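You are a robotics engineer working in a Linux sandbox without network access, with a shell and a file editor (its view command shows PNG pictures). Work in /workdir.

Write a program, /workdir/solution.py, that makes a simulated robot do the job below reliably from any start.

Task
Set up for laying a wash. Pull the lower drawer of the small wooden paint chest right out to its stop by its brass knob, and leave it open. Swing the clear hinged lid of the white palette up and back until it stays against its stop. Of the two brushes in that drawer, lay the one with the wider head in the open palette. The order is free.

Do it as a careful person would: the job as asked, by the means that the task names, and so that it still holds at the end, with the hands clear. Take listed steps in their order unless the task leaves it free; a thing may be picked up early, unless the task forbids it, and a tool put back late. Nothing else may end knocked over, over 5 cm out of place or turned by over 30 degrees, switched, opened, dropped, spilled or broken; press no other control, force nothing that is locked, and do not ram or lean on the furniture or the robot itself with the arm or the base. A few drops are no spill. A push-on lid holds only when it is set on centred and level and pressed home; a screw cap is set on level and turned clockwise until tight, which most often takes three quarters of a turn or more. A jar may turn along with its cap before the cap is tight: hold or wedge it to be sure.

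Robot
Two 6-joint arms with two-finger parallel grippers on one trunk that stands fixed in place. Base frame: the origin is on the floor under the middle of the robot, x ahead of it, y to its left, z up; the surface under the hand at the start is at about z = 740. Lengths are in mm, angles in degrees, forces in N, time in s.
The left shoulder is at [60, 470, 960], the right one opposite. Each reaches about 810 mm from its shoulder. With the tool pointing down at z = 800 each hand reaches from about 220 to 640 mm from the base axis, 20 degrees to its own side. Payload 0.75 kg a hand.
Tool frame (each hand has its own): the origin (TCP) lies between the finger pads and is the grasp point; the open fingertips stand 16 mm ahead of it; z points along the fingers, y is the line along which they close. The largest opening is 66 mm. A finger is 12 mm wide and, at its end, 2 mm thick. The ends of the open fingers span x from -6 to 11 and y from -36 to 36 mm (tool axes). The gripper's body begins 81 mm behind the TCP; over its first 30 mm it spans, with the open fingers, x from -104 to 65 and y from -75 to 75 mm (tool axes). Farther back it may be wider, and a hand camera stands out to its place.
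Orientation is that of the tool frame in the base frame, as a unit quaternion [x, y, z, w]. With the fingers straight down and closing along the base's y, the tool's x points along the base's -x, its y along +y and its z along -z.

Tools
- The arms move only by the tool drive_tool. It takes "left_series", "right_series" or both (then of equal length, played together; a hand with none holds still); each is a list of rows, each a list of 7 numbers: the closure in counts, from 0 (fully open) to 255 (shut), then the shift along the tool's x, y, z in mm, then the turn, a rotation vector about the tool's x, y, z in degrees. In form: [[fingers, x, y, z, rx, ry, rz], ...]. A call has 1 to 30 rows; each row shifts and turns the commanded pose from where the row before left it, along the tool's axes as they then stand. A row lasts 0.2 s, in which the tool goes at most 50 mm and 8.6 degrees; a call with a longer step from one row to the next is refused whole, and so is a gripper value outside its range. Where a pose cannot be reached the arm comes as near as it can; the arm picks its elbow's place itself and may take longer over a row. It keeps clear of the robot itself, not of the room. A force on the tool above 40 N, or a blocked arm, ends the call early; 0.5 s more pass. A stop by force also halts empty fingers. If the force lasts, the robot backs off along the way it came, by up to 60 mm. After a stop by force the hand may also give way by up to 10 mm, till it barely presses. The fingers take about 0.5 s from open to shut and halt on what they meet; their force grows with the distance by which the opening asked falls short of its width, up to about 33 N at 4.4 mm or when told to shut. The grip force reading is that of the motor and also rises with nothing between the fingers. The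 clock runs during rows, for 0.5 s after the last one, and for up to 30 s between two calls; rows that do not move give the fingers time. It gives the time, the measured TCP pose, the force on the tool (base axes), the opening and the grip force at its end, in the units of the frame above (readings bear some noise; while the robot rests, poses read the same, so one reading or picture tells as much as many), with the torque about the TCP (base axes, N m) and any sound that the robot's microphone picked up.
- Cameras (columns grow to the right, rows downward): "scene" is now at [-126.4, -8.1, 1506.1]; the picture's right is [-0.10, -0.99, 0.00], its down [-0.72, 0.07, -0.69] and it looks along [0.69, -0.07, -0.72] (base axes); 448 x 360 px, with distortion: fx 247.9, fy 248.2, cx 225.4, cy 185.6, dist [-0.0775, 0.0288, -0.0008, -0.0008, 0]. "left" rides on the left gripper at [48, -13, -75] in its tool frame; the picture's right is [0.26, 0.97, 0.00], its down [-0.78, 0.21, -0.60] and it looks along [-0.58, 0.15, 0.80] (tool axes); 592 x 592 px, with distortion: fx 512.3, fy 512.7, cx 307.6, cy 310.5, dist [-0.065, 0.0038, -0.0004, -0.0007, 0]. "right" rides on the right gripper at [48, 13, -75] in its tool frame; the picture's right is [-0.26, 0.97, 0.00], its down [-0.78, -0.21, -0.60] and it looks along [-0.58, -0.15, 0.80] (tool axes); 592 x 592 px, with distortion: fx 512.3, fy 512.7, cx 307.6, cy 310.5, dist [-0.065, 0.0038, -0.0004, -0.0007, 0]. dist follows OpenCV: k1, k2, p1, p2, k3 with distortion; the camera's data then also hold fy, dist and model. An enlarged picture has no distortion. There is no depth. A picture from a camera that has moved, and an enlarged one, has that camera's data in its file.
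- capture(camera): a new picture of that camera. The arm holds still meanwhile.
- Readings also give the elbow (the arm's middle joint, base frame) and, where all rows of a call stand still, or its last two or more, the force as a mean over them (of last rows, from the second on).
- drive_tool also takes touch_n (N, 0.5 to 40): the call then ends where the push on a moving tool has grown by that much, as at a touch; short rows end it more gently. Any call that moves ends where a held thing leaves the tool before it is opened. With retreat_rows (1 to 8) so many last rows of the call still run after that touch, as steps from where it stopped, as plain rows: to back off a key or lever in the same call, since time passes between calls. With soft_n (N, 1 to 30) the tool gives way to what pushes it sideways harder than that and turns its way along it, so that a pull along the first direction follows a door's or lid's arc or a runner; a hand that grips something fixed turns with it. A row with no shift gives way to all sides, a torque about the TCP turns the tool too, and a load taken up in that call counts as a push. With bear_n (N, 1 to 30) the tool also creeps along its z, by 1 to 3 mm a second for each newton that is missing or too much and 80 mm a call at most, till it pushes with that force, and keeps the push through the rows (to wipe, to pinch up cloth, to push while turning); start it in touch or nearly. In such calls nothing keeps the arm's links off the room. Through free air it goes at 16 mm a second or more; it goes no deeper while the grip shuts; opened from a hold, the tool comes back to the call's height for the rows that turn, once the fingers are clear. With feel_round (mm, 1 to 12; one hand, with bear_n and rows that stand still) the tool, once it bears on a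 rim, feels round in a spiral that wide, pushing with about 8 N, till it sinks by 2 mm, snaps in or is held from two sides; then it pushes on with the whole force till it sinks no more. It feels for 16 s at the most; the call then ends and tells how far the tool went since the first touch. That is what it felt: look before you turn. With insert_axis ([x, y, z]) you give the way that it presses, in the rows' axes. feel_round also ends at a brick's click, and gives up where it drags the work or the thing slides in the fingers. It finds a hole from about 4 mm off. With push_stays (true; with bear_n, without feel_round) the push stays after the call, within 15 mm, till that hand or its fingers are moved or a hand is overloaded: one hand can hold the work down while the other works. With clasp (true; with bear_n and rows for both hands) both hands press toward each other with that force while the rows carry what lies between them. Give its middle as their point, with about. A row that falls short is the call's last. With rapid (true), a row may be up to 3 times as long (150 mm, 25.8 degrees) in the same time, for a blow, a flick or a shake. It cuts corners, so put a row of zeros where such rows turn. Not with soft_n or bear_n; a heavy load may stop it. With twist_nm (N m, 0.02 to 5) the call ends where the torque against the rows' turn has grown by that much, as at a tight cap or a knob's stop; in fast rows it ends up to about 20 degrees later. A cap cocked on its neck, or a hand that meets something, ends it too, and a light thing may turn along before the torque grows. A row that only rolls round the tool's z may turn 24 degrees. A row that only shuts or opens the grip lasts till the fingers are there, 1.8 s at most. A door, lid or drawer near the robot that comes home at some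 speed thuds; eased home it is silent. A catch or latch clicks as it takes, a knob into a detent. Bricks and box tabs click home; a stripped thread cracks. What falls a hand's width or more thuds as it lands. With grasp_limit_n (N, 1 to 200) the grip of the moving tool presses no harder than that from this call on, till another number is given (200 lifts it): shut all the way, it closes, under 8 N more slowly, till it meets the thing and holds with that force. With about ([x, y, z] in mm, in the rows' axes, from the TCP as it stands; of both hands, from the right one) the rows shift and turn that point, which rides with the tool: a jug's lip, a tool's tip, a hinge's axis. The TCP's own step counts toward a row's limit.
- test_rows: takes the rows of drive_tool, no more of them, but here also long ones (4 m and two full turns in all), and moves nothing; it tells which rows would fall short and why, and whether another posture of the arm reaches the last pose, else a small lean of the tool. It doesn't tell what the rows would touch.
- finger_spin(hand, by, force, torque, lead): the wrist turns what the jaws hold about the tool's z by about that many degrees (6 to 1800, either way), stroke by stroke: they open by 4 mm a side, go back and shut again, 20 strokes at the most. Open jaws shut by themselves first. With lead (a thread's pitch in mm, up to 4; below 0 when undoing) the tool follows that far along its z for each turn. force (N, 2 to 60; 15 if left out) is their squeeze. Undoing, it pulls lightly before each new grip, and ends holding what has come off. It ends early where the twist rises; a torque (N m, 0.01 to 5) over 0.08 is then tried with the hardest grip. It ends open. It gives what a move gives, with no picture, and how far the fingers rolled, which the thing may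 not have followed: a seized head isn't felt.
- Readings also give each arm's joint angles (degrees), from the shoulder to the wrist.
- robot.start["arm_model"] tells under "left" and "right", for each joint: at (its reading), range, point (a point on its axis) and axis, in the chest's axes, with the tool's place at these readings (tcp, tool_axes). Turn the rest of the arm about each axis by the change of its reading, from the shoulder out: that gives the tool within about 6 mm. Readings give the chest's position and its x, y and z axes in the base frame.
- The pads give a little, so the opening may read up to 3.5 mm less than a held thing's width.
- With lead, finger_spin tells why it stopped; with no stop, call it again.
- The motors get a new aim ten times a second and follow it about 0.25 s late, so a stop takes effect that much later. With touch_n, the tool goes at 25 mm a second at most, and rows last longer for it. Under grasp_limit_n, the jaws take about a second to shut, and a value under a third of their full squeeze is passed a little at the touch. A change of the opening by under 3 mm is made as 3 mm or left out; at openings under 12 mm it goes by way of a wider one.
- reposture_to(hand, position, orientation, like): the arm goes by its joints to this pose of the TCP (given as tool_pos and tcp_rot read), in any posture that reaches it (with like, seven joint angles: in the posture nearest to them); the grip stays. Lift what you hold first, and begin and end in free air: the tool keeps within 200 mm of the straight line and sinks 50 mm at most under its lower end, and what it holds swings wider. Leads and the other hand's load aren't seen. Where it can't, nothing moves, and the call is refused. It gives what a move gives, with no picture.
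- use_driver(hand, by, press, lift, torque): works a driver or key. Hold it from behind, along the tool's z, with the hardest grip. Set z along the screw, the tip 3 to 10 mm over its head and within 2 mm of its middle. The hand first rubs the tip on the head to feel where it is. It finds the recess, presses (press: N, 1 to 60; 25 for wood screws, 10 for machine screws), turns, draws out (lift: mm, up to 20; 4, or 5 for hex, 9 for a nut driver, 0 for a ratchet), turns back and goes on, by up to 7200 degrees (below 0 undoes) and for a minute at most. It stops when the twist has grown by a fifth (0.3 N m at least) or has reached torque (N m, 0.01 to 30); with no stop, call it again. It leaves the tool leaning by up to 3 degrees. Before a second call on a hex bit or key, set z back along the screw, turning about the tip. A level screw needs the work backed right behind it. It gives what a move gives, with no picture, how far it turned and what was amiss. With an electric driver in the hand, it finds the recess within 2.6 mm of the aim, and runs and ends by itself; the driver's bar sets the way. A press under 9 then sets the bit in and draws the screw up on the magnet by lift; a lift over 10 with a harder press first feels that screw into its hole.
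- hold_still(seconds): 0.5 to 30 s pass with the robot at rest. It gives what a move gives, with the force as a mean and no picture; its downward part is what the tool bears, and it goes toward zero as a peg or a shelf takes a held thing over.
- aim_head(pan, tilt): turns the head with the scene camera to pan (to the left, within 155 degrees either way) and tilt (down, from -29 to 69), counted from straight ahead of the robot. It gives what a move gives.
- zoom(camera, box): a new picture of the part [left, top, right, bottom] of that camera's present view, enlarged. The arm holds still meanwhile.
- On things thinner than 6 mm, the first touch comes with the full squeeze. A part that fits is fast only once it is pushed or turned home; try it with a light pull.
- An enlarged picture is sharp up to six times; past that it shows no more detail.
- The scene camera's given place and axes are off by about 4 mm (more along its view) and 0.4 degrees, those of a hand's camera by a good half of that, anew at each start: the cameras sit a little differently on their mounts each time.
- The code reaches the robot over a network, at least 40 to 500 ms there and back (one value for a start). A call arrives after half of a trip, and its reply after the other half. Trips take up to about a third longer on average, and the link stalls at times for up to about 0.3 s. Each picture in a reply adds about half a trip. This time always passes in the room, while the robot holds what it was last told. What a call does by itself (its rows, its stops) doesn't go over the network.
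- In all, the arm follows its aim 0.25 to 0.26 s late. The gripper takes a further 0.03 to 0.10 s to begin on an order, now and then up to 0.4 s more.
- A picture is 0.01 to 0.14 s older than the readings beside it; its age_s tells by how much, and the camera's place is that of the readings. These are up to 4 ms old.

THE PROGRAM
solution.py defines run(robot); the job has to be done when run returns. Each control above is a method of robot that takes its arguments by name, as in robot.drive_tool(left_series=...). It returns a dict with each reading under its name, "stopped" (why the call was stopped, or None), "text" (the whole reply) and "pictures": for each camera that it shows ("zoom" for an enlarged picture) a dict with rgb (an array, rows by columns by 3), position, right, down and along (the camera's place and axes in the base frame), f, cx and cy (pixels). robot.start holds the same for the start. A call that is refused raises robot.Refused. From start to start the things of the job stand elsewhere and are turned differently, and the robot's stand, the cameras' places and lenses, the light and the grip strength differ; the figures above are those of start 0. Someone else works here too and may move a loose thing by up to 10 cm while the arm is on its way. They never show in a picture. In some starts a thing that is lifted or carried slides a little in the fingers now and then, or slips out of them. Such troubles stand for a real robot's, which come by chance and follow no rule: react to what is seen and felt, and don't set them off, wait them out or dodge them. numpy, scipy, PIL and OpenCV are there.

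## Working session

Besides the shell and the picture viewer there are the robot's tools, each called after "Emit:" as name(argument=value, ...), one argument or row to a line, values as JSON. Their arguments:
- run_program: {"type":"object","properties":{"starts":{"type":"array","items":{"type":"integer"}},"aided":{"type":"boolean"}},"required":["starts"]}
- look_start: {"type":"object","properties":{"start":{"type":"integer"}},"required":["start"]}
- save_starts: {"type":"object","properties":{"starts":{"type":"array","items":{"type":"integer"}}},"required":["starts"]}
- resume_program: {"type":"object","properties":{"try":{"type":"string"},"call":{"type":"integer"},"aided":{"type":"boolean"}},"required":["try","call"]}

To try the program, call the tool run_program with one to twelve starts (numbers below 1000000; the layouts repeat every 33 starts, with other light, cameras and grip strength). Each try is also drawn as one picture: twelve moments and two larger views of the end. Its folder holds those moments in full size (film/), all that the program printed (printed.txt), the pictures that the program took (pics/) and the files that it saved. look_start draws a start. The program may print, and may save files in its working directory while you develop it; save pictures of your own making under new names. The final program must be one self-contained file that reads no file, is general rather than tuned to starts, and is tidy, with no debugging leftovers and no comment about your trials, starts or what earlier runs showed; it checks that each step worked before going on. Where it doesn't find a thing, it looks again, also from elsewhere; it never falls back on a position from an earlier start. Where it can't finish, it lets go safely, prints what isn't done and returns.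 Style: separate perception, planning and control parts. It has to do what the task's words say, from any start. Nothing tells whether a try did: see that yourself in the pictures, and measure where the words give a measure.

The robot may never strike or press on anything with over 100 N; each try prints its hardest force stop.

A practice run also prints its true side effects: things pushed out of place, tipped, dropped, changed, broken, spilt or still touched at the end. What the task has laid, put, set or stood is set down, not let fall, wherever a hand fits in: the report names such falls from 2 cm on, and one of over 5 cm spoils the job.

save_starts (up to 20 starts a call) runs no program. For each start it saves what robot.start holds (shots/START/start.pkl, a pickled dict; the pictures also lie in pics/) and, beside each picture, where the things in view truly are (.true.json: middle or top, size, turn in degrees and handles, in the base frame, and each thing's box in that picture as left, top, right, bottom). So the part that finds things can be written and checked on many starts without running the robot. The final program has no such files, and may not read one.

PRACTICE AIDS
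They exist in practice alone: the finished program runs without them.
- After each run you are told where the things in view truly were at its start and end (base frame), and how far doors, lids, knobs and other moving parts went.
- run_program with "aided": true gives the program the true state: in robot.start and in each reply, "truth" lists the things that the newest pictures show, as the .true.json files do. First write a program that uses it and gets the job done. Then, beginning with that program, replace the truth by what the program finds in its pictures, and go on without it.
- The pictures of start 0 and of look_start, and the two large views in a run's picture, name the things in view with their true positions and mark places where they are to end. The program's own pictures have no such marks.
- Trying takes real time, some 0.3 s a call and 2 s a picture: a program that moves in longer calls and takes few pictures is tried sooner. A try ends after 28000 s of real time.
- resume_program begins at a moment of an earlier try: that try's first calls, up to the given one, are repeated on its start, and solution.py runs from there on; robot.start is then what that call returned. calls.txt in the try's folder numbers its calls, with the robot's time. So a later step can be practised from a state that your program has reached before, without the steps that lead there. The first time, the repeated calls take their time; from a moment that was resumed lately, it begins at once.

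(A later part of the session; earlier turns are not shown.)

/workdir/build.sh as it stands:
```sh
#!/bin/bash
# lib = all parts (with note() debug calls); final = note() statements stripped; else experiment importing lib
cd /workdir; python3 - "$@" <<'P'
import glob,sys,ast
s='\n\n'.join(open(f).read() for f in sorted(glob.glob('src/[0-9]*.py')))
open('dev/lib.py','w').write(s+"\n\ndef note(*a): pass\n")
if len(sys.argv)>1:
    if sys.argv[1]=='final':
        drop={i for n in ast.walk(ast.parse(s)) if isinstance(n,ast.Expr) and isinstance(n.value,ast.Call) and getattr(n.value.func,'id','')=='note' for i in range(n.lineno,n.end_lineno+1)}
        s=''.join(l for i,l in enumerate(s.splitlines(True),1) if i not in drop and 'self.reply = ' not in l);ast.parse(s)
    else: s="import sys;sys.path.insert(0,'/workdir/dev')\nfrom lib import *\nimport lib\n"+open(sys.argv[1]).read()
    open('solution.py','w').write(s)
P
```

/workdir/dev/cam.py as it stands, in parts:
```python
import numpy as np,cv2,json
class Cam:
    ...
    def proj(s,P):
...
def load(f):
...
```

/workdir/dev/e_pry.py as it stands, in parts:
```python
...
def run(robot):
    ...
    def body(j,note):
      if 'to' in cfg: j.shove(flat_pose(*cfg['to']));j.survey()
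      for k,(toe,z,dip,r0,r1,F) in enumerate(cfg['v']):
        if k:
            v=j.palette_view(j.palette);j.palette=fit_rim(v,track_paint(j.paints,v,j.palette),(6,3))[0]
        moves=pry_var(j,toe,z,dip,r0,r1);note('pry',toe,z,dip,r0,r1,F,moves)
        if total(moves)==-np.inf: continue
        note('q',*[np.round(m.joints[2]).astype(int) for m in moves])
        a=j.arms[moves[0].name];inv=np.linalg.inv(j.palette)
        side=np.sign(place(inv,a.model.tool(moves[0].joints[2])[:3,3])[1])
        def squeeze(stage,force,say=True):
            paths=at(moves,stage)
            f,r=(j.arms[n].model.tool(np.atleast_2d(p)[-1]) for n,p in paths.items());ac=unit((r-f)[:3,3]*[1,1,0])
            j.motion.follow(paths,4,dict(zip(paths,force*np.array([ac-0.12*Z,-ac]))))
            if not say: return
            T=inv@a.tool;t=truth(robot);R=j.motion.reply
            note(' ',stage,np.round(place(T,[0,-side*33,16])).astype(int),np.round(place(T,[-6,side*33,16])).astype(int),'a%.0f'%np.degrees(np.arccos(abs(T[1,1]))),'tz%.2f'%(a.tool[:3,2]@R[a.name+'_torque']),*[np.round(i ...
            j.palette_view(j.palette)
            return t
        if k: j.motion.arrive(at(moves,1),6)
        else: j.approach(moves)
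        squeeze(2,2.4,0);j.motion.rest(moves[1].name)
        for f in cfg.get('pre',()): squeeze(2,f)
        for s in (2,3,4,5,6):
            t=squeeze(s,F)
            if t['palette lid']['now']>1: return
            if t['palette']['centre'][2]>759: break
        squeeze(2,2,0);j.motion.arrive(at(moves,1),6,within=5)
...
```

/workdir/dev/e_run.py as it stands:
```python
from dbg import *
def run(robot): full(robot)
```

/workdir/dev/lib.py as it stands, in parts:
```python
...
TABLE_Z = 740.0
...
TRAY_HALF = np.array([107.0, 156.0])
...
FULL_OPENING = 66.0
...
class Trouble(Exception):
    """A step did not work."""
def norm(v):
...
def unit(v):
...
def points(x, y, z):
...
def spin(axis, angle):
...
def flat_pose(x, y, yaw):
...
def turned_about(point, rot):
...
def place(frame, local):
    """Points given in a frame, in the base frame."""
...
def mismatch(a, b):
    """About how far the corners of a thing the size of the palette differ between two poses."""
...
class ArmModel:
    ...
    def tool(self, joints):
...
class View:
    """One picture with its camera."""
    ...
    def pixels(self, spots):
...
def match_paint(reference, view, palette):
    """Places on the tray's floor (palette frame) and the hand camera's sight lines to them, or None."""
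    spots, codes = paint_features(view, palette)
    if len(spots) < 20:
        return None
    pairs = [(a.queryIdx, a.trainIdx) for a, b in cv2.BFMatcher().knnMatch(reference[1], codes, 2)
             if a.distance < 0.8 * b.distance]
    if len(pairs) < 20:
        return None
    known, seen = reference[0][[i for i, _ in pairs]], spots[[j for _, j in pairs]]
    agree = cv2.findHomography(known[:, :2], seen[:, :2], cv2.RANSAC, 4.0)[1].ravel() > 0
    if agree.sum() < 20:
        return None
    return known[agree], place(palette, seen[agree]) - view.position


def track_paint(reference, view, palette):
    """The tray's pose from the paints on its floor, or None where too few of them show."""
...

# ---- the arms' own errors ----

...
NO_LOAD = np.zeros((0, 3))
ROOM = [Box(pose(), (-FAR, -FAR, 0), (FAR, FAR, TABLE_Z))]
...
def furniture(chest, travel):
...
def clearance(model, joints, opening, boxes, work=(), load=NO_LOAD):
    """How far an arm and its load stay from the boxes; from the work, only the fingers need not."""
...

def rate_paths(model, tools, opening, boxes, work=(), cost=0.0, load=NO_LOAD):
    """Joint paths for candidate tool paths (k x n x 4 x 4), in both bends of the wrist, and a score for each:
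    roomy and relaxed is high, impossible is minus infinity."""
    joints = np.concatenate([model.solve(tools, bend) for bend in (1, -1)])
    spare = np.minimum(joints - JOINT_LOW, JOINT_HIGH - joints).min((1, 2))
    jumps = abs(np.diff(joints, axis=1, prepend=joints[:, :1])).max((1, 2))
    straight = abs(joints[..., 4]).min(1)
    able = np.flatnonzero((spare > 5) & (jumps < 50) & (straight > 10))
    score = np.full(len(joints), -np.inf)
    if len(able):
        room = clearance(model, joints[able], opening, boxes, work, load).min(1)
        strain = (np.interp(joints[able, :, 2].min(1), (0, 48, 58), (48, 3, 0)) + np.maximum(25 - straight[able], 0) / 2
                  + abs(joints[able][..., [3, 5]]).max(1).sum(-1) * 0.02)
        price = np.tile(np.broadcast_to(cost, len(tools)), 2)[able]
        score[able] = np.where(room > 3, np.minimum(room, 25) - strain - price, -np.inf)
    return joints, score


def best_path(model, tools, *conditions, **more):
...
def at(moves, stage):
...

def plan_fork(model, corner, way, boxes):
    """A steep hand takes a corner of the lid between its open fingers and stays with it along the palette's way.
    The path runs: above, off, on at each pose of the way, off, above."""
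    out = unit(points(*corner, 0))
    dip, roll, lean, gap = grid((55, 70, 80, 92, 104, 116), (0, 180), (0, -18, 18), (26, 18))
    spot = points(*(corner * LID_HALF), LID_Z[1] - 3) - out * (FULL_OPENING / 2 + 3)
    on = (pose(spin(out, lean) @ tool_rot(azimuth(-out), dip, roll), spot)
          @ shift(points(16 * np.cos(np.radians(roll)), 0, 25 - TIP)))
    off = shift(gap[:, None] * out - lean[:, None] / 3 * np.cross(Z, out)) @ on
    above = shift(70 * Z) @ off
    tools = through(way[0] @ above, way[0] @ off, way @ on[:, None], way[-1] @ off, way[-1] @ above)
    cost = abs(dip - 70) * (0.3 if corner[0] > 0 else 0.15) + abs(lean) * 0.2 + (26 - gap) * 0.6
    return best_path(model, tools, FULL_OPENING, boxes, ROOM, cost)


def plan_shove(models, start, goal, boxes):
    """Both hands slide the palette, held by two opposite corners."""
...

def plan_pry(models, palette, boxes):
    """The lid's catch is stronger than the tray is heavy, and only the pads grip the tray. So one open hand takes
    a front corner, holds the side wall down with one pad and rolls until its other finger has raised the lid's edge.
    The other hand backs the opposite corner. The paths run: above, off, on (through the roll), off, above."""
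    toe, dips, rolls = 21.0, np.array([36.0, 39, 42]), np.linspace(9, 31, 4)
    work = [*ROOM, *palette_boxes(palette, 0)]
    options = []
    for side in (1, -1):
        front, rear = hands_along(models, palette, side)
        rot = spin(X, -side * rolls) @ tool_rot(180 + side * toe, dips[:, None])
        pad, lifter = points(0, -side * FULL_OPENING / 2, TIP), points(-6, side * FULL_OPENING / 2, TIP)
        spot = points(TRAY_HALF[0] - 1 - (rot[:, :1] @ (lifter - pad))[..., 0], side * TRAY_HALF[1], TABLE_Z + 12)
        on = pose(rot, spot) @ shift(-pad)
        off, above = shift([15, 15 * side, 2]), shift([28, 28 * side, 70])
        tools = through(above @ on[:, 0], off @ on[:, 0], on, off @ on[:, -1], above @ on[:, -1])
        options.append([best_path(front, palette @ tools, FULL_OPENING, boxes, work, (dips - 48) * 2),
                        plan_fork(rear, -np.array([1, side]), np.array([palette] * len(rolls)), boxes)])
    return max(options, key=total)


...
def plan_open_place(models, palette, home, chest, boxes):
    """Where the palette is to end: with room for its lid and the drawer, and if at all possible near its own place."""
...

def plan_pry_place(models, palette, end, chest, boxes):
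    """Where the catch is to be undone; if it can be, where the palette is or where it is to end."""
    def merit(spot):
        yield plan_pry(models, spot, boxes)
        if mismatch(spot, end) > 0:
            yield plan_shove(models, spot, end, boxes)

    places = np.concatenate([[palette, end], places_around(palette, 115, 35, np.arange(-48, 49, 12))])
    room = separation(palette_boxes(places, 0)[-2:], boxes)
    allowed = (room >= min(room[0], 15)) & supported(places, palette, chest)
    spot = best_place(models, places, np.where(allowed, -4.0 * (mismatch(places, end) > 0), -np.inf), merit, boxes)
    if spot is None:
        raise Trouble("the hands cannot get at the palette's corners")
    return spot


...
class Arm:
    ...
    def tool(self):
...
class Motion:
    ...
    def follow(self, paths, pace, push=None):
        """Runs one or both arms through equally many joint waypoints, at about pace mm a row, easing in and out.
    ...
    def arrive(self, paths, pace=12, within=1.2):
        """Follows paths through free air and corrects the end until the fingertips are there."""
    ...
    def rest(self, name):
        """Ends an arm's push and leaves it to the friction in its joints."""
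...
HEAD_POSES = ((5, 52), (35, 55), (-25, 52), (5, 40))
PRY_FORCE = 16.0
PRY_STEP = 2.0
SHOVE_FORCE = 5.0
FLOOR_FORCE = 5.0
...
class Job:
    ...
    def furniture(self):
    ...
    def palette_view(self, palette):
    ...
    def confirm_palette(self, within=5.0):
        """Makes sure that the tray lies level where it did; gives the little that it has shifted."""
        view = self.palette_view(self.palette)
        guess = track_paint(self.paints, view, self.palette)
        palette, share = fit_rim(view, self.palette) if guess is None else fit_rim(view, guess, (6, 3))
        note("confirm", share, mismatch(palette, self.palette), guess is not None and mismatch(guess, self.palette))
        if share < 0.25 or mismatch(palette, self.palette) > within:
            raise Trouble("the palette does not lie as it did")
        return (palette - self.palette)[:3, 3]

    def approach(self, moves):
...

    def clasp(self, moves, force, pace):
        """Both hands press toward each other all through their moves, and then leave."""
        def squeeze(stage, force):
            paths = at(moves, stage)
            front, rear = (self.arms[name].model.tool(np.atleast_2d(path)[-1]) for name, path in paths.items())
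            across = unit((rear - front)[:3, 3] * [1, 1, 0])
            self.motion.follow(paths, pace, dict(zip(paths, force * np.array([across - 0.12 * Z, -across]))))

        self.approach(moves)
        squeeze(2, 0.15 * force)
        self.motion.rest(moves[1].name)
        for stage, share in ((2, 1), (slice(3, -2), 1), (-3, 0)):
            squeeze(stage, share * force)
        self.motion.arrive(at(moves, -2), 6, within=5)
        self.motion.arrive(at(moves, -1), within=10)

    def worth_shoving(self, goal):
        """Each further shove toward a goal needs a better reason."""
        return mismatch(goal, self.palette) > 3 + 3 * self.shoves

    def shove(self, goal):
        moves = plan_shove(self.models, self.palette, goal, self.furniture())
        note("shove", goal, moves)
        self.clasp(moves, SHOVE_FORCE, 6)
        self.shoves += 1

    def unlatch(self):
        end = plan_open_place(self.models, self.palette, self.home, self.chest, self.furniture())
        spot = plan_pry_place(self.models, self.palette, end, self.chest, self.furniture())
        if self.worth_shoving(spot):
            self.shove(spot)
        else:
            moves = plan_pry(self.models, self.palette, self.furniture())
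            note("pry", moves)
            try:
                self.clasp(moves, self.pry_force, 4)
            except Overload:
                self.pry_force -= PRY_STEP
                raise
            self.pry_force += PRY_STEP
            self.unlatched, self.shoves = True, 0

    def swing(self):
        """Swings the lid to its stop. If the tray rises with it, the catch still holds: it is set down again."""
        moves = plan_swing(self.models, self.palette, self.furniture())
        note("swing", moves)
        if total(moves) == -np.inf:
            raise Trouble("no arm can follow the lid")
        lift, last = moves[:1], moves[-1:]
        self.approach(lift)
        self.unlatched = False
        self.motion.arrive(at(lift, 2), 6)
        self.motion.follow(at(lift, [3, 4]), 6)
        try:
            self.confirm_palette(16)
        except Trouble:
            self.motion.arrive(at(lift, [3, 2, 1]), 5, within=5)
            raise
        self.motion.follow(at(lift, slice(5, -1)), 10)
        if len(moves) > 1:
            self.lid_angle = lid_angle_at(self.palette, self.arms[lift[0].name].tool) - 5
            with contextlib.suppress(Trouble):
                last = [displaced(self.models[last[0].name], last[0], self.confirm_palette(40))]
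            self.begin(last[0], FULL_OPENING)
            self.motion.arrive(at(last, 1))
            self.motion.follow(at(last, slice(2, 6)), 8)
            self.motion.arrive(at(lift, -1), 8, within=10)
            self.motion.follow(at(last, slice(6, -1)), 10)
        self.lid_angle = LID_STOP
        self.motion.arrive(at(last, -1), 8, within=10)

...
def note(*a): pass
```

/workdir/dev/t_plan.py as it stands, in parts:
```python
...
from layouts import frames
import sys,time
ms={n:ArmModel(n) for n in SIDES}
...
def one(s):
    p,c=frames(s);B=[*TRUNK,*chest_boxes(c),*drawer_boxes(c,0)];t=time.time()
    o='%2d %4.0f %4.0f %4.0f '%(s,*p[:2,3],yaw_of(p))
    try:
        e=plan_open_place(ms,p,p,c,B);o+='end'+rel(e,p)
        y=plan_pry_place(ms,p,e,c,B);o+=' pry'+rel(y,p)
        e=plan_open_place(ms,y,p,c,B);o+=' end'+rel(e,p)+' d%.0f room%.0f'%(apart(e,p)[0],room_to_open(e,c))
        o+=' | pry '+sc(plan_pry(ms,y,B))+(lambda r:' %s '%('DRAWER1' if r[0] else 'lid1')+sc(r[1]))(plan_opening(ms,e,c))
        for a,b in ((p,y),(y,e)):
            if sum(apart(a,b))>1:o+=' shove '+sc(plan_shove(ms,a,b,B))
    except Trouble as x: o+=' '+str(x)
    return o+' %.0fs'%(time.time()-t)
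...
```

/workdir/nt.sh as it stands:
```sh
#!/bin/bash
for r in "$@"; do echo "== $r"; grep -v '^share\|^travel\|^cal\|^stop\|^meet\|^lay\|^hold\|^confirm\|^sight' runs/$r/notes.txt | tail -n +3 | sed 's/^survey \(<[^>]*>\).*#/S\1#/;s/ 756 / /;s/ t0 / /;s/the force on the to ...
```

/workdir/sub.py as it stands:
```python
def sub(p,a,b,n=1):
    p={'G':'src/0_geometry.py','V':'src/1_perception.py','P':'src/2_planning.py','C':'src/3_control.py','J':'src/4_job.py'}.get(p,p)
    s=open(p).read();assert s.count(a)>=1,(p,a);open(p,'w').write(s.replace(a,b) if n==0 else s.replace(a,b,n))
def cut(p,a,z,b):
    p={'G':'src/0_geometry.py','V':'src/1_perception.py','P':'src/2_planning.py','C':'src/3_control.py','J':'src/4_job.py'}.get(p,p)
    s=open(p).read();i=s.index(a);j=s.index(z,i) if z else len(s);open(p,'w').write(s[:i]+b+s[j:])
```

Emit:
resume_program(
  try="runs/059_start63",
  call=155,
  aided=true,
)

```text
start 63: the program ran to its end; ended at 551 s after 44 calls; force stops 0; side effects: palette was pushed out of place; lower drawer was not taken as far as it goes; picture: runs/060_start63/film.png
truly, at the start (base frame, mm): lower paint drawer middle [784.0, -241.0, 769.0], slid to 0.0 (shut 0.0, open 155.0); palette lid middle [411.0, 72.0, 784.0], turned to -0.0 degrees (shut 0.0, open 109.0); palette middle [408.0, 72.0, 756.0], turned 3.0 degrees
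truly, at the end (base frame, mm): lower paint drawer middle [784.0, -241.0, 769.0], slid to 0.0 (shut 0.0, open 155.0); palette lid middle [395.0, 83.0, 784.0], turned to -0.0 degrees (shut 0.0, open 109.0); palette middle [393.0, 81.0, 756.0], turned 42.0 degrees; upper paint drawer middle [784.0, -241.0, 835.0], slid to 0.0 (shut 0.0, open 155.0); sponge middle [780.0, 370.0, 756.0]; test board middle [805.0, -237.0, 890.0], turned -175.0 degrees; paint chest middle [817.0, -238.0, 814.0], turned -175.0 degrees
truly, parts that move: lower paint drawer slides from 0 (shut) to 155 (open) mm: 0 at the start, 0 to 0 on the way, 0 at the end; palette lid turns from 0 (shut) to 109 (open) degrees: -0 at the start, -0 to 0.1 on the way, -0 at the end; upper paint drawer slides from 0 (shut) to 155 (open) mm: 0 at the start, 0 to 0 on the way, 0 at the end
```

```bash
cd /workdir; grep -v '^confirm\|^share\|^travel' runs/060_start63/notes.txt
```

```text
pry 21 752 42 9 34 28 [l18 r23] 
q [11 40 111 -120 -63 24] [40 40 89 27 39 -62] 
  2 [86 154 752] [106 92 767] a23 tz-0.16 [15 23 8] [-23 -22 0] 757.0 -0.00 
  3 [79 157 752] [100 97 770] a25 tz-1.03 [18 15 6] [-17 -22 0] 758.0 0.10 
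  4 [75 161 752] [97 102 773] a27 tz-1.56 [15 17 7] [-13 -22 0] 760.0 0.10 
pry 25 752 38 9 31 28 [l-inf r23] 
pry 21 750 36 12 34 28 [l-inf r23] 
pry 15 751 38 12 34 28 [l24 r23] 
q [10 43 106 -122 -69 20] [40 40 90 27 39 -62] 
  2 [91 154 750] [105 92 768] a19 tz-0.24 [14 25 8] [-27 -22 -2] 757.0 -0.00 
  3 [86 158 750] [100 97 770] a21 tz-1.11 [18 11 -6] [-20 -23 0] 759.0 0.10 
  4 [84 160 749] [100 100 773] a24 tz-1.58 [16 14 6] [-16 -23 0] 760.0 0.10 
```

```bash
cd /workdir; sed -i 's/>759: break/>765: break/' dev/e_pry.py; sed -i 's/^            j.palette_view(j.palette)/            j.eyes.picture(a.name)/' dev/e_pry.py; ./build.sh dev/e_pry.py; echo '{"pkl":"059_start63/job32.pkl","v":[[21,753,42,10,34,31]]}' > dev/e_pry.json
```

```text
(no output)
```

Emit:
resume_program(
  try="runs/059_start63",
  call=155,
  aided=true,
)

```text
start 63: the program ran to its end; ended at 501 s after 25 calls; force stops 0; side effects: palette was pushed out of place; palette is still touched; palette lid is still touched; lower drawer was not taken as far as it goes; picture: runs/061_start63/film.png
truly, at the start (base frame, mm): lower paint drawer middle [784.0, -241.0, 769.0], slid to 0.0 (shut 0.0, open 155.0); palette lid middle [411.0, 72.0, 784.0], turned to -0.0 degrees (shut 0.0, open 109.0); palette middle [408.0, 72.0, 756.0], turned 3.0 degrees
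truly, at the end (base frame, mm): lower paint drawer middle [784.0, -241.0, 769.0], slid to 0.0 (shut 0.0, open 155.0); palette lid middle [396.0, 82.0, 794.0], turned to 4.0 degrees (shut 0.0, open 109.0); palette middle [395.0, 81.0, 759.0], turned 45.0 degrees; upper paint drawer middle [784.0, -241.0, 835.0], slid to 0.0 (shut 0.0, open 155.0); sponge middle [780.0, 370.0, 756.0]; test board middle [805.0, -237.0, 890.0], turned -175.0 degrees; paint chest middle [817.0, -238.0, 814.0], turned -175.0 degrees
truly, parts that move: lower paint drawer slides from 0 (shut) to 155 (open) mm: 0 at the start, 0 to 0 on the way, 0 at the end; palette lid turns from 0 (shut) to 109 (open) degrees: -0 at the start, -0 to 4 on the way, 4 at the end; upper paint drawer slides from 0 (shut) to 155 (open) mm: 0 at the start, 0 to 0 on the way, 0 at the end
```

```bash
cd /workdir; grep -v '^confirm\|^share\|^travel' runs/061_start63/notes.txt; python3 mont.py v/a.png 3 0.7 $(ls runs/061_start63/pics/*left.png | tail -5)
```

```text
pry 21 753 42 10 34 31 [l19 r23] 
q [11 39 112 -119 -63 23] [40 40 89 27 39 -62] 
  2 [85 154 753] [105 93 768] a23 tz-0.28 [13 29 8] [-28 -24 -3] 757.0 -0.00 
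  3 [78 157 753] [99 97 770] a25 tz-1.12 [18 16 5] [-20 -25 0] 758.0 0.10 
  4 [75 160 752] [97 102 774] a28 tz-1.56 [20 14 4] [-15 -25 1] 760.0 0.10 
  5 [76 160 750] [95 105 781] a32 tz-0.50 [16 19 6] [-13 -25 -1] 759.0 4.0 
```

```bash
cd /workdir
python3 - <<'E'
from sub import *
sub('V','''# ---- the arms' own errors ----''','''def tray_tilt(reference, view, palette):
    """How far the tray is tipped up about its rear edge, from the paints on its floor; or None."""
    def misses(x):
        frame = palette @ flat_pose(*x[:3]) @ turned_about(points(-TRAY_HALF[0], 0, TABLE_Z), spin(Y, -x[3]))
        return np.cross(unit(match[1]), place(frame, match[0]) - view.position).ravel()

    match = match_paint(reference, view, palette)
    return match and least_squares(misses, np.zeros(4), loss="soft_l1", f_scale=0.3).x[3]


# ---- the arms' own errors ----''')
E
./build.sh; cd dev; cat > t_tilt.py <<'E'
from dbg import *
from cam import load
import glob,re,sys
def go(pk,d,lo=0,hi=9999):
    J=pickle.load(open('/workdir/runs/'+pk,'rb'))[0];o=[]
    for f in sorted(glob.glob('/workdir/runs/%s/pics/*zoom.png'%d)):
        if not lo<=int(f[-12:-9])<=hi: continue
        v=View(load(f));p=track_paint(J['paints'],v,J['palette'])
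        if p is None or norm(v.pixels(place(p,771*Z))-v.size/2)>40: continue
        o.append('%s:%.1f'%(f[-12:-9],tray_tilt(J['paints'],v,p)))
    print(d,' '.join(o))
go('053_start63/job124.pkl','056_start63')
go('053_start63/job124.pkl','053_start63',100,360)
for s in (47,42,43): go(glob.glob('/workdir/runs/053_start%d/job*.pkl'%s)[0][14:],'053_start%d'%s,100,230)
E
OMP_NUM_THREADS=1 python3 t_tilt.py
```

```text
056_start63 166:0.0 170:0.0 176:0.0 179:0.1 182:0.7 185:2.0 189:0.0 196:0.1 199:0.1 202:0.4 205:1.4 209:0.0 210:0.0 211:0.1 212:0.0/workdir/dev/lib.py:401: RuntimeWarning: invalid value encountered in scalar divide
  middle = seen.mean() - known.mean() * turn / abs(turn)
Traceback (most recent call last):
  File "/workdir/dev/t_tilt.py", line 13, in <module>
    go('053_start63/job124.pkl','053_start63',100,360)
    ~~^^^^^^^^^^^^^^^^^^^^^^^^^^^^^^^^^^^^^^^^^^^^^^^^
  File "/workdir/dev/t_tilt.py", line 10, in go
    o.append('%s:%.1f'%(f[-12:-9],tray_tilt(J['paints'],v,p)))
             ~~~~~~~~~^~~~~~~~~~~~~~~~~~~~~~~~~~~~~~~~~~~~~~~
TypeError: must be real number, not NoneType
```

```bash
cd /workdir; python3 - <<'E'
from sub import *
cut('V','    pairs = [(a.queryIdx','    agree = ','''    pairs = {a.trainIdx: a.queryIdx for a, b in cv2.BFMatcher().knnMatch(reference[1], codes, 2)
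             if a.distance < 0.8 * b.distance}
    if len(pairs) < 20:
        return None
    known, seen = reference[0][list(pairs.values())], spots[list(pairs)]
''')
E
./build.sh; cd dev; sed -i "s/tray_tilt(J\['paints'\],v,p))/tray_tilt(J['paints'],v,p) or -9)/" t_tilt.py; OMP_NUM_THREADS=1 python3 t_tilt.py | sed 's/[0-9]*:-\?0\.[012] /./g'
```

```text
056_start63 ....182:0.7 185:2.0 ...202:0.4 205:1.4 ...212:0.0
053_start63 ..........................................359:0.0
053_start47 ................202:8.3 ...227:0.1
053_start42 ................207:0.1
053_start43 ....................221:0.0
```

```bash
cd /workdir; python3 - <<'E'
from sub import *
sub('P','def rate_paths(model, tools, opening, boxes, work=(), cost=0.0, load=NO_LOAD):','def rate_paths(model, tools, opening, boxes, work=(), cost=0.0, force=0.0):')
sub('P','''    roomy and relaxed is high, impossible is minus infinity."""
''','''    roomy and relaxed is high, impossible is minus infinity. The harder an arm is to push, the more its elbow
    should be bent: in a stretched arm, friction takes the force reading to the limit."""
    bent = np.interp(force, (16, 31), (58, 92))
''')
sub('P','''        room = clearance(model, joints[able], opening, boxes, work, load).min(1)
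        strain = (np.interp(joints[able, :, 2].min(1), (0, 48, 58), (48, 3, 0)) + np.maximum(25 - straight[able], 0) / 2
                  + abs(joints[able][..., [3, 5]]).max(1).sum(-1) * 0.02)
''','''        room = clearance(model, joints[able], opening, boxes, work).min(1)
        strain = (np.interp(joints[able, :, 2].min(1), (0, bent - 10, bent), (bent - 10, 3, 0))
                  + np.maximum(25 - straight[able], 0) / 2 + abs(joints[able][..., [3, 5]]).max(1).sum(-1) * 0.02)
''')
sub('P','def plan_fork(model, corner, way, boxes):','def plan_fork(model, corner, way, boxes, force=0.0):')
sub('P','''    return best_path(model, tools, FULL_OPENING, boxes, ROOM, cost)


def plan_shove''','''    return best_path(model, tools, FULL_OPENING, boxes, ROOM, cost, force)


def plan_shove''')
sub('P','def plan_pry(models, palette, boxes):','def plan_pry(models, palette, boxes, force):')
sub('P','np.linspace(9, 31, 4)','np.linspace(9, 27.5 + 0.22 * force, 4)')
sub('P','work, (dips - 48) * 2),','work, (dips - 48) * 2, force),')
sub('P','np.array([palette] * len(rolls)), boxes)])','np.array([palette] * len(rolls)), boxes, force)])')
sub('P','def plan_pry_place(models, palette, end, chest, boxes):','def plan_pry_place(models, palette, end, chest, boxes, force):')
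sub('P','yield plan_pry(models, spot, boxes)','yield plan_pry(models, spot, boxes, force)')
cut('J','    def clasp(self','    def worth_shoving','''    def tray_tipped(self):
        tilt = tray_tilt(self.paints, self.palette_view(self.palette), self.palette)
        note("tilt", tilt)
        return tilt is not None and tilt > 1.5

    def squeeze(self, moves, stage, force, pace=4):
        """Both hands press toward each other while they go through a part of their moves."""
        paths = at(moves, stage)
        front, rear = (self.arms[name].model.tool(np.atleast_2d(path)[-1]) for name, path in paths.items())
        across = unit((rear - front)[:3, 3] * [1, 1, 0])
        self.motion.follow(paths, pace, dict(zip(paths, force * np.array([across - 0.12 * Z, -across]))))

    def clasp(self, moves, force):
        self.approach(moves)
        self.squeeze(moves, 2, 0.15 * force)
        self.motion.rest(moves[1].name)
        self.squeeze(moves, 2, force)

    def unclasp(self, moves, on, off, above):
        self.squeeze(moves, on, 0)
        self.motion.arrive(at(moves, off), 6, within=5)
        self.motion.arrive(at(moves, above), within=10)

''')
sub('J','''        self.clasp(moves, SHOVE_FORCE, 6)
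''','''        self.clasp(moves, SHOVE_FORCE)
        self.squeeze(moves, slice(3, -2), SHOVE_FORCE, 6)
        self.unclasp(moves, -3, -2, -1)
''')
cut('J','    def unlatch(self','    def swing','''    def pry(self):
        """Undoes the catch. If the tray has risen with the lid, it is set down, and the next time is harder."""
        moves = plan_pry(self.models, self.palette, self.furniture(), self.pry_force)
        note("pry", moves, self.pry_force, [m.joints[2:-2, 2].min() for m in moves])
        try:
            self.clasp(moves, self.pry_force)
            self.squeeze(moves, slice(3, -2), self.pry_force)
        except Overload:
            self.pry_force -= 2
            raise
        self.pry_force = min(self.pry_force + 7.5, HARDEST_PRY)
        self.squeeze(moves, -3, SHOVE_FORCE)
        self.unlatched, self.shoves = not self.tray_tipped(), 0
        if self.unlatched:
            self.unclasp(moves, -3, -2, -1)
        else:
            self.unclasp(moves, [4, 3, 2], 1, 0)

    def unlatch(self):
        end = plan_open_place(self.models, self.palette, self.home, self.chest, self.furniture())
        spot = plan_pry_place(self.models, self.palette, end, self.chest, self.furniture(), self.pry_force)
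        if self.worth_shoving(spot):
            self.shove(spot)
        else:
            self.pry()

''')
cut('J','''        self.motion.follow(at(lift, [3, 4]), 6)''','''        self.motion.follow(at(lift, slice(5, -1)), 10)''','''        for stage in (3, 4):
            self.motion.follow(at(lift, stage), 6)
            if self.tray_tipped():
                self.motion.arrive(at(lift, slice(stage - 1, 0, -1)), 5, within=5)
                raise Trouble("the lid's catch still holds")
''')
sub('J','PRY_FORCE = 16.0\nPRY_STEP = 2.0\n','PRY_FORCE = 16.0\nHARDEST_PRY = 32.0\n')
E
./build.sh dev/e_run.py; cd dev; sed -i 's/plan_pry_place(ms,p,e,c,B)/plan_pry_place(ms,p,e,c,B,F)/;s/plan_pry(ms,y,B))/plan_pry(ms,y,B,F))+" e"+str([int(m.joints[2:-2,2].min()) for m in plan_pry(ms,y,B,F)])/;s/^import sys,time/import sys,time,os;F=float(os.environ.get("F",16))/' t_plan.py; F=31 OMP_NUM_THREADS=1 timeout 550 python3 t_plan.py | sed 's/ end([^)]*)//;s/ end([^)]*)//'
```

```text
 0  447  -77  175 pry( -36   16 -16) d39 room9 | pry l21 r23 e[127, 94] DRAWER1 r15 r17 shove l22 r22 3s
 1  419  103  -55 pry(   0    0   0) d12 room20 | pry r19 l23 e[102, 93] lid1 r27 r19 shove r24 l23 3s
 2  389  111 -172 pry(   0    0  12) d0 room52 | pry r21 l23 e[120, 103] lid1 r26 l17 shove r22 l23 3s
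 3  392  180 -113 pry(   0    0 -24) d0 room23 | pry r19 l23 e[96, 129] lid1 r27 r20 l41 shove r11 l20 6s
 4  339   19 -178 pry(  35    0  24) d35 room26 | pry r21 l23 e[137, 103] lid1 r27 r26 l39 shove r0 l23 30s
 5  396  215  -65 pry(   0    0   0) d0 room22 | pry r20 l23 e[93, 94] lid1 r26 r24 l38 shove r20 l18 6s
 6  291  366  107  there is no place where the palette can stand open 1s
 7  405  181   90 pry(   0    0  36) d0 room37 | pry l18 r18 e[102, 85] lid1 r26 l15 shove l20 r5 shove l23 r24 10s
 8  465  -11 -174 pry( -35    0  12) d158 room22 | pry r21 l19 e[136, 92] lid1 r27 l18 shove r21 l19 shove r21 l23 7s
 9  405   29  107 pry(   0    0  12) d43 room3 | pry l18 r23 e[89, 108] lid1 r24 l25 r40 shove l23 r23 shove l23 r23 5s
10  450   -7  -70 pry(   0    0  12) d0 room21 | pry r19 l17 e[112, 83] lid1 r22 r25 shove r21 l19 3s
11  508  201  -87 pry( -35    0  12) d35 room95 | pry r18 l13 e[88, 83] lid1 r22 r21 l19 shove r18 l15 8s
12  397  143 -161 pry(   0    0   0) d0 room62 | pry r21 l23 e[113, 103] lid1 r27 l18 2s
13  387  103   32 pry(   0    0   0) d34 room20 | pry l19 r24 e[96, 94] lid1 r27 r24 shove l23 r23 3s
14  414   99   28 pry(   0    0   0) d16 room21 | pry l15 r24 e[82, 92] lid1 r27 l17 shove l23 r24 3s
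15  416  220 -128 pry(   0    0   0) d0 room43 | pry r2 l23 e[68, 133] lid1 r26 r17 l41 3s
16  404   32 -110 pry(   0    0 -12) d14 room21 | pry r18 l22 e[90, 118] lid1 r26 r24 l41 shove r21 l22 shove r23 l22 5s
17  380   44  -93 pry(  70    0 -36) d28 room38 | pry r18 l23 e[89, 112] lid1 r28 r28 l37 shove r17 l-1 shove r23 l22 27s
18  471   76 -173 pry(   0    0   0) d0 room34 | pry r21 l14 e[116, 84] lid1 r27 l20 2s
19  458   18   28 pry(   0    0  12) d22 room20 | pry l17 r21 e[84, 86] lid1 r27 l24 shove l23 r23 shove l22 r23 5s
20  448  180   -2 pry(   0    0  36) d0 room49 | pry l15 r8 e[83, 72] lid1 r22 l25 r39 shove l21 r24 shove l23 r24 13s
21  371  -26   12 pry(   0   35  12) d29 room7 | pry l15 r23 e[81, 112] lid1 r27 l19 shove l23 r21 shove l23 r15 10s
22  396   18 -141 pry(   0    0   0) d32 room8 | pry r20 l22 e[121, 111] lid1 r26 r25 l41 shove r23 l21 4s
23  414   -7  -11 pry(   4   40 -24) d40 room4 | pry r16 l23 e[82, 107] lid1 r27 r21 shove r22 l22 3s
24  407  151 -106 pry(   0    0  36) d0 room51 | pry r20 l20 e[108, 97] lid1 r26 r27 l37 shove r-13 l16 shove r17 l23 21s
25  429   17   27 pry(   0    0  12) d32 room20 | pry l19 r23 e[91, 94] lid1 r26 l19 shove l22 r23 shove l22 r22 5s
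26  391  -35  -90 pry(   0    0 -24) d32 room10 | pry r16 l23 e[84, 109] lid1 r26 r29 l39 shove r18 l5 shove r23 l17 26s
27  403  207 -142 pry(   0    0   0) d0 room39 | pry r16 l23 e[93, 123] lid1 r27 r14 l41 4s
28  410  170  174 pry(   0    0  24) d0 room70 | pry r20 l23 e[105, 99] lid1 r26 l18 shove r21 l23 4s
29  475  156  -65 pry(   0    0   0) d0 room62 | pry r19 l17 e[91, 84] lid1 r26 r26 l15 3s
30  408   72    3 pry(   0    0  24) d16 room21 | pry l15 r24 e[82, 99] lid1 r26 r16 shove l23 r23 shove l23 r24 6s
31  555  159  -62 pry( -70    0   0) d28 room58 | pry r17 l17 e[85, 85] lid1 r22 r23 l35 shove r22 l19 shove r24 l19 7s
32  444  138   83 pry(   0    0  36) d9 room20 | pry l12 r22 e[80, 85] lid1 r26 l31 r39 shove l13 r19 shove l23 r24 7s
```

```bash
cd /workdir; python3 - <<'E'
from sub import *
cut('J','''            if self.tray_tipped():
                self.motion.arrive(at(lift''','''        self.motion.follow(at(lift, slice(5, -1)), 10)''','''            try:
                self.confirm_palette(16)
            except Trouble:
                self.motion.arrive(at(lift, slice(stage - 1, 0, -1)), 5, within=5)
                raise
''')
cut('J','    def tray_tipped','    def squeeze','')
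sub('J','self.unlatched, self.shoves = not self.tray_tipped(), 0','self.unlatched, self.shoves = not is_tipped(self.paints, self.palette_view(self.palette), self.palette), 0')
sub('J','if share < 0.25 or mismatch(palette, self.palette) > within:','if share < 0.25 or mismatch(palette, self.palette) > within or is_tipped(self.paints, view, palette):')
sub('V','''def tray_tilt(reference, view, palette):
    """How far the tray is tipped up about its rear edge, from the paints on its floor; or None."""''','''def is_tipped(reference, view, palette):
    """Whether the paints on its floor show the tray to be tipped up about its rear edge."""''')
sub('V','''    return match and least_squares(misses, np.zeros(4), loss="soft_l1", f_scale=0.3).x[3]
''','''    tilt = least_squares(misses, np.zeros(4), loss="soft_l1", f_scale=0.3).x[3] if match else 0.0
    note("tilt" if tilt > 0.3 or not match else "confirm level", tilt)
    return tilt > 1.5
''')
E
./build.sh dev/e_run.py; sed -i 's/\^sight/^sight\\|^pulling/' nt.sh
```

```text
(no output)
```

Emit:
run_program(
  starts=[63,47,67,36,37,44,50,53],
  aided=true,
)

```text
start 63: the program ran to its end; ended at 2601 s after 908 calls; force stops 9, the hardest at 40 N; side effects: none; picture: runs/062_start63/film.png
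truly, at the start (base frame, mm): lower paint drawer middle [784.0, -241.0, 769.0], slid to 0.0 (shut 0.0, open 155.0); palette lid middle [411.0, 72.0, 784.0], turned to -0.0 degrees (shut 0.0, open 109.0); palette middle [408.0, 72.0, 756.0], turned 3.0 degrees
truly, at the end (base frame, mm): lower paint drawer middle [631.0, -254.0, 769.0], slid to 153.7 (shut 0.0, open 155.0); palette lid middle [205.0, 46.0, 853.0], turned to 109.0 degrees (shut 0.0, open 109.0); wide wash brush middle [613.0, -255.0, 762.0], turned -85.0 degrees; palette middle [385.0, 50.0, 756.0], turned 1.0 degrees
truly, parts that move: lower paint drawer slides from 0 (shut) to 155 (open) mm: 0 at the start, 0 to 155 on the way, 153.7 at the end; palette lid turns from 0 (shut) to 109 (open) degrees: -0 at the start, -0 to 109 on the way, 109 at the end; upper paint drawer slides from 0 (shut) to 155 (open) mm: 0 at the start, 0 to 0 on the way, 0 at the end
Trouble: stopped in row 12 (right hand): the force on the tool passed its limit at 40 N (the readings are from after the stop); the commanded pose is now the measured one
Trouble: stopped in row 16 (right hand): the force on the tool passed its limit at 40 N (the readings are from after the stop); the commanded pose is now the measured one
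Trouble: stopped in row 12 (right hand): the force on the tool passed its limit at 40 N (the readings are from after the stop); the commanded pose is now the measured one
Trouble: stopped in row 12 (right hand): the force on the tool passed its limit at 40 N (the readings are from after the stop); the commanded pose is now the measured one
Trouble: stopped in row 13 (right hand): the force on the tool passed its limit at 40 N (the readings are from after the stop); the commanded pose is now the measured one
Trouble: stopped in row 11 (right hand): the force on the tool passed its limit at 40 N (the readings are from after the stop); the commanded pose is now the measured one
Trouble: stopped in row 12 (right hand): the force on the tool passed its limit at 40 N (the readings are from after the stop); the commanded pose is now the measured one
Trouble: stopped in row 13 (right hand): the force on the tool passed its limit at 40 N (the readings are from after the stop); the commanded pose is now the measured one
Trouble: stopped in row 12 (right hand): the force on the tool passed its limit at 40 N (the readings are from after the stop); the commanded pose is now the measured one
Trouble: stopped in row 10 (left hand): the arm was blocked (hand on something outside); the commanded pose is now the measured one
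Trouble: stopped in row 6 (right hand): the held thing left the tool; the commanded pose is now the measured one
Trouble: stopped in row 4 (right hand): the held thing left the tool; the commanded pose is now the measured one
Not done: the drawer is not pulled out; the wide brush is not in the palette

start 47: the program ran to its end; ended at 902 s after 333 calls; force stops 0; side effects: none; picture: runs/062_start47/film.png
truly, at the start (base frame, mm): lower paint drawer middle [734.0, -291.0, 769.0], slid to 0.0 (shut 0.0, open 155.0); palette lid middle [417.0, 100.0, 784.0], turned to -0.0 degrees (shut 0.0, open 109.0); palette middle [414.0, 99.0, 756.0], turned 28.0 degrees
truly, at the end (base frame, mm): lower paint drawer middle [578.0, -305.0, 769.0], slid to 154.2 (shut 0.0, open 155.0); palette lid middle [254.0, 36.0, 853.0], turned to 109.0 degrees (shut 0.0, open 109.0); wide wash brush middle [432.0, 77.0, 752.0], turned -40.0 degrees; palette middle [424.0, 97.0, 756.0], turned 20.0 degrees
truly, parts that move: lower paint drawer slides from 0 (shut) to 155 (open) mm: 0 at the start, 0 to 155 on the way, 154.2 at the end; palette lid turns from 0 (shut) to 109 (open) degrees: -0 at the start, -0 to 109 on the way, 109 at the end; upper paint drawer slides from 0 (shut) to 155 (open) mm: 0 at the start, 0 to 0 on the way, 0 at the end; dryer switch slides from 0 (shut) to 12 (open) mm: 0 at the start, 0 to 0 on the way, 0 at the end
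Done.

start 67: the program ran to its end; ended at 779 s after 284 calls; force stops 0; side effects: none; picture: runs/062_start67/film.png
truly, at the start (base frame, mm): lower paint drawer middle [735.0, -290.0, 769.0], slid to 0.0 (shut 0.0, open 155.0); palette lid middle [421.0, 101.0, 784.0], turned to -0.0 degrees (shut 0.0, open 109.0); palette middle [419.0, 103.0, 756.0], turned -55.0 degrees
truly, at the end (base frame, mm): lower paint drawer middle [576.0, -304.0, 769.0], slid to 154.1 (shut 0.0, open 155.0); palette lid middle [338.0, 257.0, 853.0], turned to 109.0 degrees (shut 0.0, open 109.0); wide wash brush middle [424.0, 70.0, 754.0], turned 31.0 degrees; palette middle [427.0, 100.0, 756.0], turned -60.0 degrees
truly, parts that move: lower paint drawer slides from 0 (shut) to 155 (open) mm: 0 at the start, 0 to 155 on the way, 154.1 at the end; palette lid turns from 0 (shut) to 109 (open) degrees: -0 at the start, -0 to 109 on the way, 109 at the end; upper paint drawer slides from 0 (shut) to 155 (open) mm: 0 at the start, 0 to 0 on the way, 0 at the end
Done.

start 36: the program ran to its end; ended at 836 s after 297 calls; force stops 0; side effects: none; picture: runs/062_start36/film.png
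truly, at the start (base frame, mm): lower paint drawer middle [734.0, -241.0, 769.0], slid to 0.0 (shut 0.0, open 155.0); palette lid middle [391.0, 177.0, 784.0], turned to -0.0 degrees (shut 0.0, open 109.0); palette middle [392.0, 180.0, 756.0], turned -113.0 degrees
truly, at the end (base frame, mm): lower paint drawer middle [577.0, -256.0, 769.0], slid to 154.9 (shut 0.0, open 155.0); palette lid middle [525.0, 298.0, 853.0], turned to 109.0 degrees (shut 0.0, open 109.0); wide wash brush middle [383.0, 193.0, 751.0], turned 148.0 degrees; palette middle [390.0, 179.0, 756.0], turned -139.0 degrees
truly, parts that move: lower paint drawer slides from 0 (shut) to 155 (open) mm: 0 at the start, 0 to 155 on the way, 154.9 at the end; palette lid turns from 0 (shut) to 109 (open) degrees: -0 at the start, -0 to 109 on the way, 109 at the end; upper paint drawer slides from 0 (shut) to 155 (open) mm: 0 at the start, 0 to 0 on the way, 0 at the end
Done.

start 37: the program ran to its end; ended at 886 s after 313 calls; force stops 0; side effects: none; picture: runs/062_start37/film.png
truly, at the start (base frame, mm): lower paint drawer middle [785.0, -290.0, 769.0], slid to 0.0 (shut 0.0, open 155.0); palette lid middle [336.0, 19.0, 784.0], turned to -0.0 degrees (shut 0.0, open 109.0); palette middle [339.0, 19.0, 756.0], turned -178.0 degrees
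truly, at the end (base frame, mm): lower paint drawer middle [626.0, -304.0, 769.0], slid to 154.8 (shut 0.0, open 155.0); palette lid middle [532.0, 91.0, 853.0], turned to 109.0 degrees (shut 0.0, open 109.0); wide wash brush middle [361.0, 34.0, 751.0], turned -36.0 degrees; palette middle [367.0, 19.0, 756.0], turned -156.0 degrees
truly, parts that move: lower paint drawer slides from 0 (shut) to 155 (open) mm: 0 at the start, 0 to 155 on the way, 154.8 at the end; palette lid turns from 0 (shut) to 109 (open) degrees: -0 at the start, -0 to 109 on the way, 109 at the end; upper paint drawer slides from 0 (shut) to 155 (open) mm: 0 at the start, 0 to 0 on the way, 0 at the end
Trouble: stopped in row 6 (right hand): the held thing left the tool; the commanded pose is now the measured one
Done.

start 44: the program ran to its end; ended at 859 s after 322 calls; force stops 1, the hardest at 40 N; side effects: none; picture: runs/062_start44/film.png
truly, at the start (base frame, mm): lower paint drawer middle [835.0, -240.0, 769.0], slid to 0.0 (shut 0.0, open 155.0); palette lid middle [508.0, 198.0, 784.0], turned to -0.0 degrees (shut 0.0, open 109.0); palette middle [508.0, 201.0, 756.0], turned -87.0 degrees
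truly, at the end (base frame, mm): lower paint drawer middle [677.0, -256.0, 769.0], slid to 154.8 (shut 0.0, open 155.0); palette lid middle [458.0, 371.0, 853.0], turned to 109.0 degrees (shut 0.0, open 109.0); wide wash brush middle [495.0, 188.0, 750.0], turned 163.0 degrees; palette middle [504.0, 197.0, 756.0], turned -75.0 degrees
truly, parts that move: lower paint drawer slides from 0 (shut) to 155 (open) mm: 0 at the start, 0 to 155 on the way, 154.8 at the end; palette lid turns from 0 (shut) to 109 (open) degrees: -0 at the start, -0 to 109 on the way, 109 at the end; upper paint drawer slides from 0 (shut) to 155 (open) mm: 0 at the start, 0 to 0 on the way, 0 at the end
Trouble: stopped in row 4 (right hand): the force on the tool passed its limit at 40 N (the readings are from after the stop); the commanded pose is now the measured one
Done.

start 50: the program ran to its end; ended at 919 s after 346 calls; force stops 0; side effects: none; picture: runs/062_start50/film.png
truly, at the start (base frame, mm): lower paint drawer middle [784.0, -341.0, 769.0], slid to 0.0 (shut 0.0, open 155.0); palette lid middle [380.0, 41.0, 784.0], turned to -0.0 degrees (shut 0.0, open 109.0); palette middle [380.0, 44.0, 756.0], turned -93.0 degrees
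truly, at the end (base frame, mm): lower paint drawer middle [627.0, -355.0, 769.0], slid to 154.6 (shut 0.0, open 155.0); palette lid middle [459.0, 201.0, 853.0], turned to 109.0 degrees (shut 0.0, open 109.0); wide wash brush middle [379.0, 36.0, 750.0], turned -52.0 degrees; palette middle [393.0, 33.0, 756.0], turned -112.0 degrees
truly, parts that move: lower paint drawer slides from 0 (shut) to 155 (open) mm: 0 at the start, 0 to 155 on the way, 154.6 at the end; palette lid turns from 0 (shut) to 109 (open) degrees: -0 at the start, -0 to 109 on the way, 109 at the end; upper paint drawer slides from 0 (shut) to 155 (open) mm: 0 at the start, 0 to 0 on the way, 0 at the end
Trouble: stopped in row 6 (right hand): the held thing left the tool; the commanded pose is now the measured one
Done.

start 53: the program ran to its end; ended at 937 s after 340 calls; force stops 0; side effects: none; picture: runs/062_start53/film.png
truly, at the start (base frame, mm): lower paint drawer middle [834.0, -241.0, 769.0], slid to 0.0 (shut 0.0, open 155.0); palette lid middle [451.0, 180.0, 784.0], turned to -0.0 degrees (shut 0.0, open 109.0); palette middle [448.0, 180.0, 756.0], turned -2.0 degrees
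truly, at the end (base frame, mm): lower paint drawer middle [676.0, -255.0, 769.0], slid to 155.0 (shut 0.0, open 155.0); palette lid middle [274.0, 111.0, 853.0], turned to 109.0 degrees (shut 0.0, open 109.0); wide wash brush middle [448.0, 154.0, 751.0], turned 141.0 degrees; palette middle [444.0, 172.0, 756.0], turned 20.0 degrees
truly, parts that move: lower paint drawer slides from 0 (shut) to 155 (open) mm: 0 at the start, 0 to 155 on the way, 155 at the end; palette lid turns from 0 (shut) to 109 (open) degrees: -0 at the start, -0 to 109 on the way, 109 at the end; upper paint drawer slides from 0 (shut) to 155 (open) mm: 0 at the start, 0 to 0 on the way, 0 at the end
Done.
```

```bash
cd /workdir; mkdir -p bak/ctx6a; cp src/*.py bak/ctx6a/; N=80 ./nt.sh 062_start63 | grep -v '^S' | cut -c1-100; for s in 47 67 36 37 44 50 53; do echo $s $(grep '^tilt\|^pry' runs/062_start$s/notes.txt); done; grep -B1 TROUB runs/062_start44/notes.txt | cut -c1-200;  grep -h -B3 'TROUBLE.*held' runs/06[2]*/notes.txt runs/053*/notes.txt | cut -c1-40 | tr '\n' ' '
```

```text
== 062_start63
shove <398 75 y14.5> [l23 r23] 
pry [l20 r23] 16.0 [59.6 99.8] 
tilt 4.1 
pry [l10 r23] 23.5 [63.1 100.8] 
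tilt 4.3 
shove <386 69 y26.4> [l23 r23] 
pry [l17 r23] 31.0 [87.4 98.4] 
tilt 4.6 
pry [l17 r23] 32.0 [89.2 99.6] 
TROUBLE stopped in row 12 (right hand): force <unlatch pry clasp squeeze follow _send> #269 
pry [l19 r23] 30.0 [90.3 100.0] 
tilt 5.1 
pry [l18 r23] 32.0 [91.5 100.4] 
TROUBLE stopped in row 16 (right hand): force <unlatch pry clasp squeeze follow _send> #334 
pry [l19 r23] 30.0 [93.0 101.1] 
tilt 5.3 
pry [l18 r23] 32.0 [93.6 101.5] 
TROUBLE stopped in row 12 (right hand): force <unlatch pry clasp squeeze follow _send> #399 
pry [l19 r23] 30.0 [94.5 101.9] 
TROUBLE stopped in row 12 (right hand): force <unlatch pry clasp squeeze follow _send> #428 
pry [l20 r22] 28.0 [95.4 102.6] 
tilt 4.8 
pry [l19 r22] 32.0 [96.4 103.6] 
TROUBLE stopped in row 13 (right hand): force <unlatch pry clasp squeeze follow _send> #493 
pry [l19 r22] 30.0 [96.9 104.3] 
TROUBLE stopped in row 11 (right hand): force <unlatch pry clasp squeeze follow _send> #522 
pry [l20 r22] 28.0 [96.4 105.0] 
TROUBLE stopped in row 12 (right hand): force <unlatch pry clasp squeeze follow _send> #549 
pry [l20 r22] 26.0 [96.5 105.4] 
tilt 4.7 
pry [l19 r22] 32.0 [97.2 106.2] 
TROUBLE stopped in row 13 (right hand): force <unlatch pry clasp squeeze follow _send> #616 
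pry [l19 r22] 30.0 [97.0 107.5] 
TROUBLE stopped in row 12 (right hand): force <unlatch pry clasp squeeze follow _send> #646 
pry [l20 r22] 28.0 [96.3 108.5] 
TROUBLE stopped in row 10 (left hand): the arm was blocked (hand on something  <unlatch pry squeeze 
pry [l20 r22] 28.0 [102.0 107.8] 
tilt 4.9 
pry [l19 r22] 32.0 [103.3 108.4] 
shove <378 55 y0.6> [l22 r21] 
swing [r19] 
knob r27 [7.5 1.2 -2.5] 
TROUBLE stopped in row 6 (right hand): the held thing left the tool; the comma <pull draw_to_stop fo
knob r29 [7.2 -1.4 -1.8] 
TROUBLE stopped in row 4 (right hand): the held thing left the tool; the comma <pull draw_to_stop fo
47 pry [l21 r24] 16.0 [80.5 94.7] tilt 4.1 pry [l20 r24] 23.5 [81.3 94.8]
67 pry [r22 l23] 16.0 [102.5 90.0]
36 pry [r21 l23] 16.0 [96.1 129.3] tilt 0.38 tilt 0.40 tilt 0.31 tilt 0.43 tilt 0.49 tilt 0.53 tilt 0.41 tilt 0.48 tilt 0.37 tilt 0.39
37 pry [r22 l23] 16.0 [138.9 102.5]
44 pry [r20 l20] 16.0 [81.7 62.4]
50 pry [r21 l22] 16.0 [70.3 124.5]
53 pry [l21 r24] 16.0 [82.9 59.8]
meet r23 l22 
TROUBLE stopped in row 4 (right hand): the force on the tool passed its limit  <move_brush hand_over begin go follow _send> #268 
pulling 4 111.9 0.00 20.7  pulling 5 151.8 0.00 20.7  pulling 6 154.1 0.00 20.7  TROUBLE stopped in row 6 (right hand): t -- pulling 4 113.4 0.00 20.7  pulling 5 153.4 0.00 20.7  pulling 6 156.8 0.00 20.7  TROUBLE stopped in row 6 (right hand): t -- pulling 5 148.2 0.00 20.5  pulling 6 151.6 0.00 20.5  pulling 7 152.9 1.0 20.1  TROUBLE stopped in row 6 (right hand): t -- pulling 4 148.9 0.00 21.1  pulling 5 149.8 0.00 20.8  pulling 6 156.7 0.00 16.4  TROUBLE stopped in row 4 (right hand): t -- survey <398 -46 y154.6> <706 -295 y3.7>  confirm 0.77 0.13 0.99  knob r17 [5.1 -3.9 -1.3]  TROUBLE stopped in row 7 (right hand): t -- survey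 <397 -47 y154.6> <707 -295 y3.5>  confirm 0.77 0.05 1.2  knob r15 [5.1 -2.9 -1.3]  TROUBLE stopped in row 6 (right hand): t -- pulling 4 111.6 0.00 20.5  pulling 5 151.0 0.00 20.5  pulling 6 154.9 0.00 20.5  TROUBLE stopped in row 6 (right hand): t 
```

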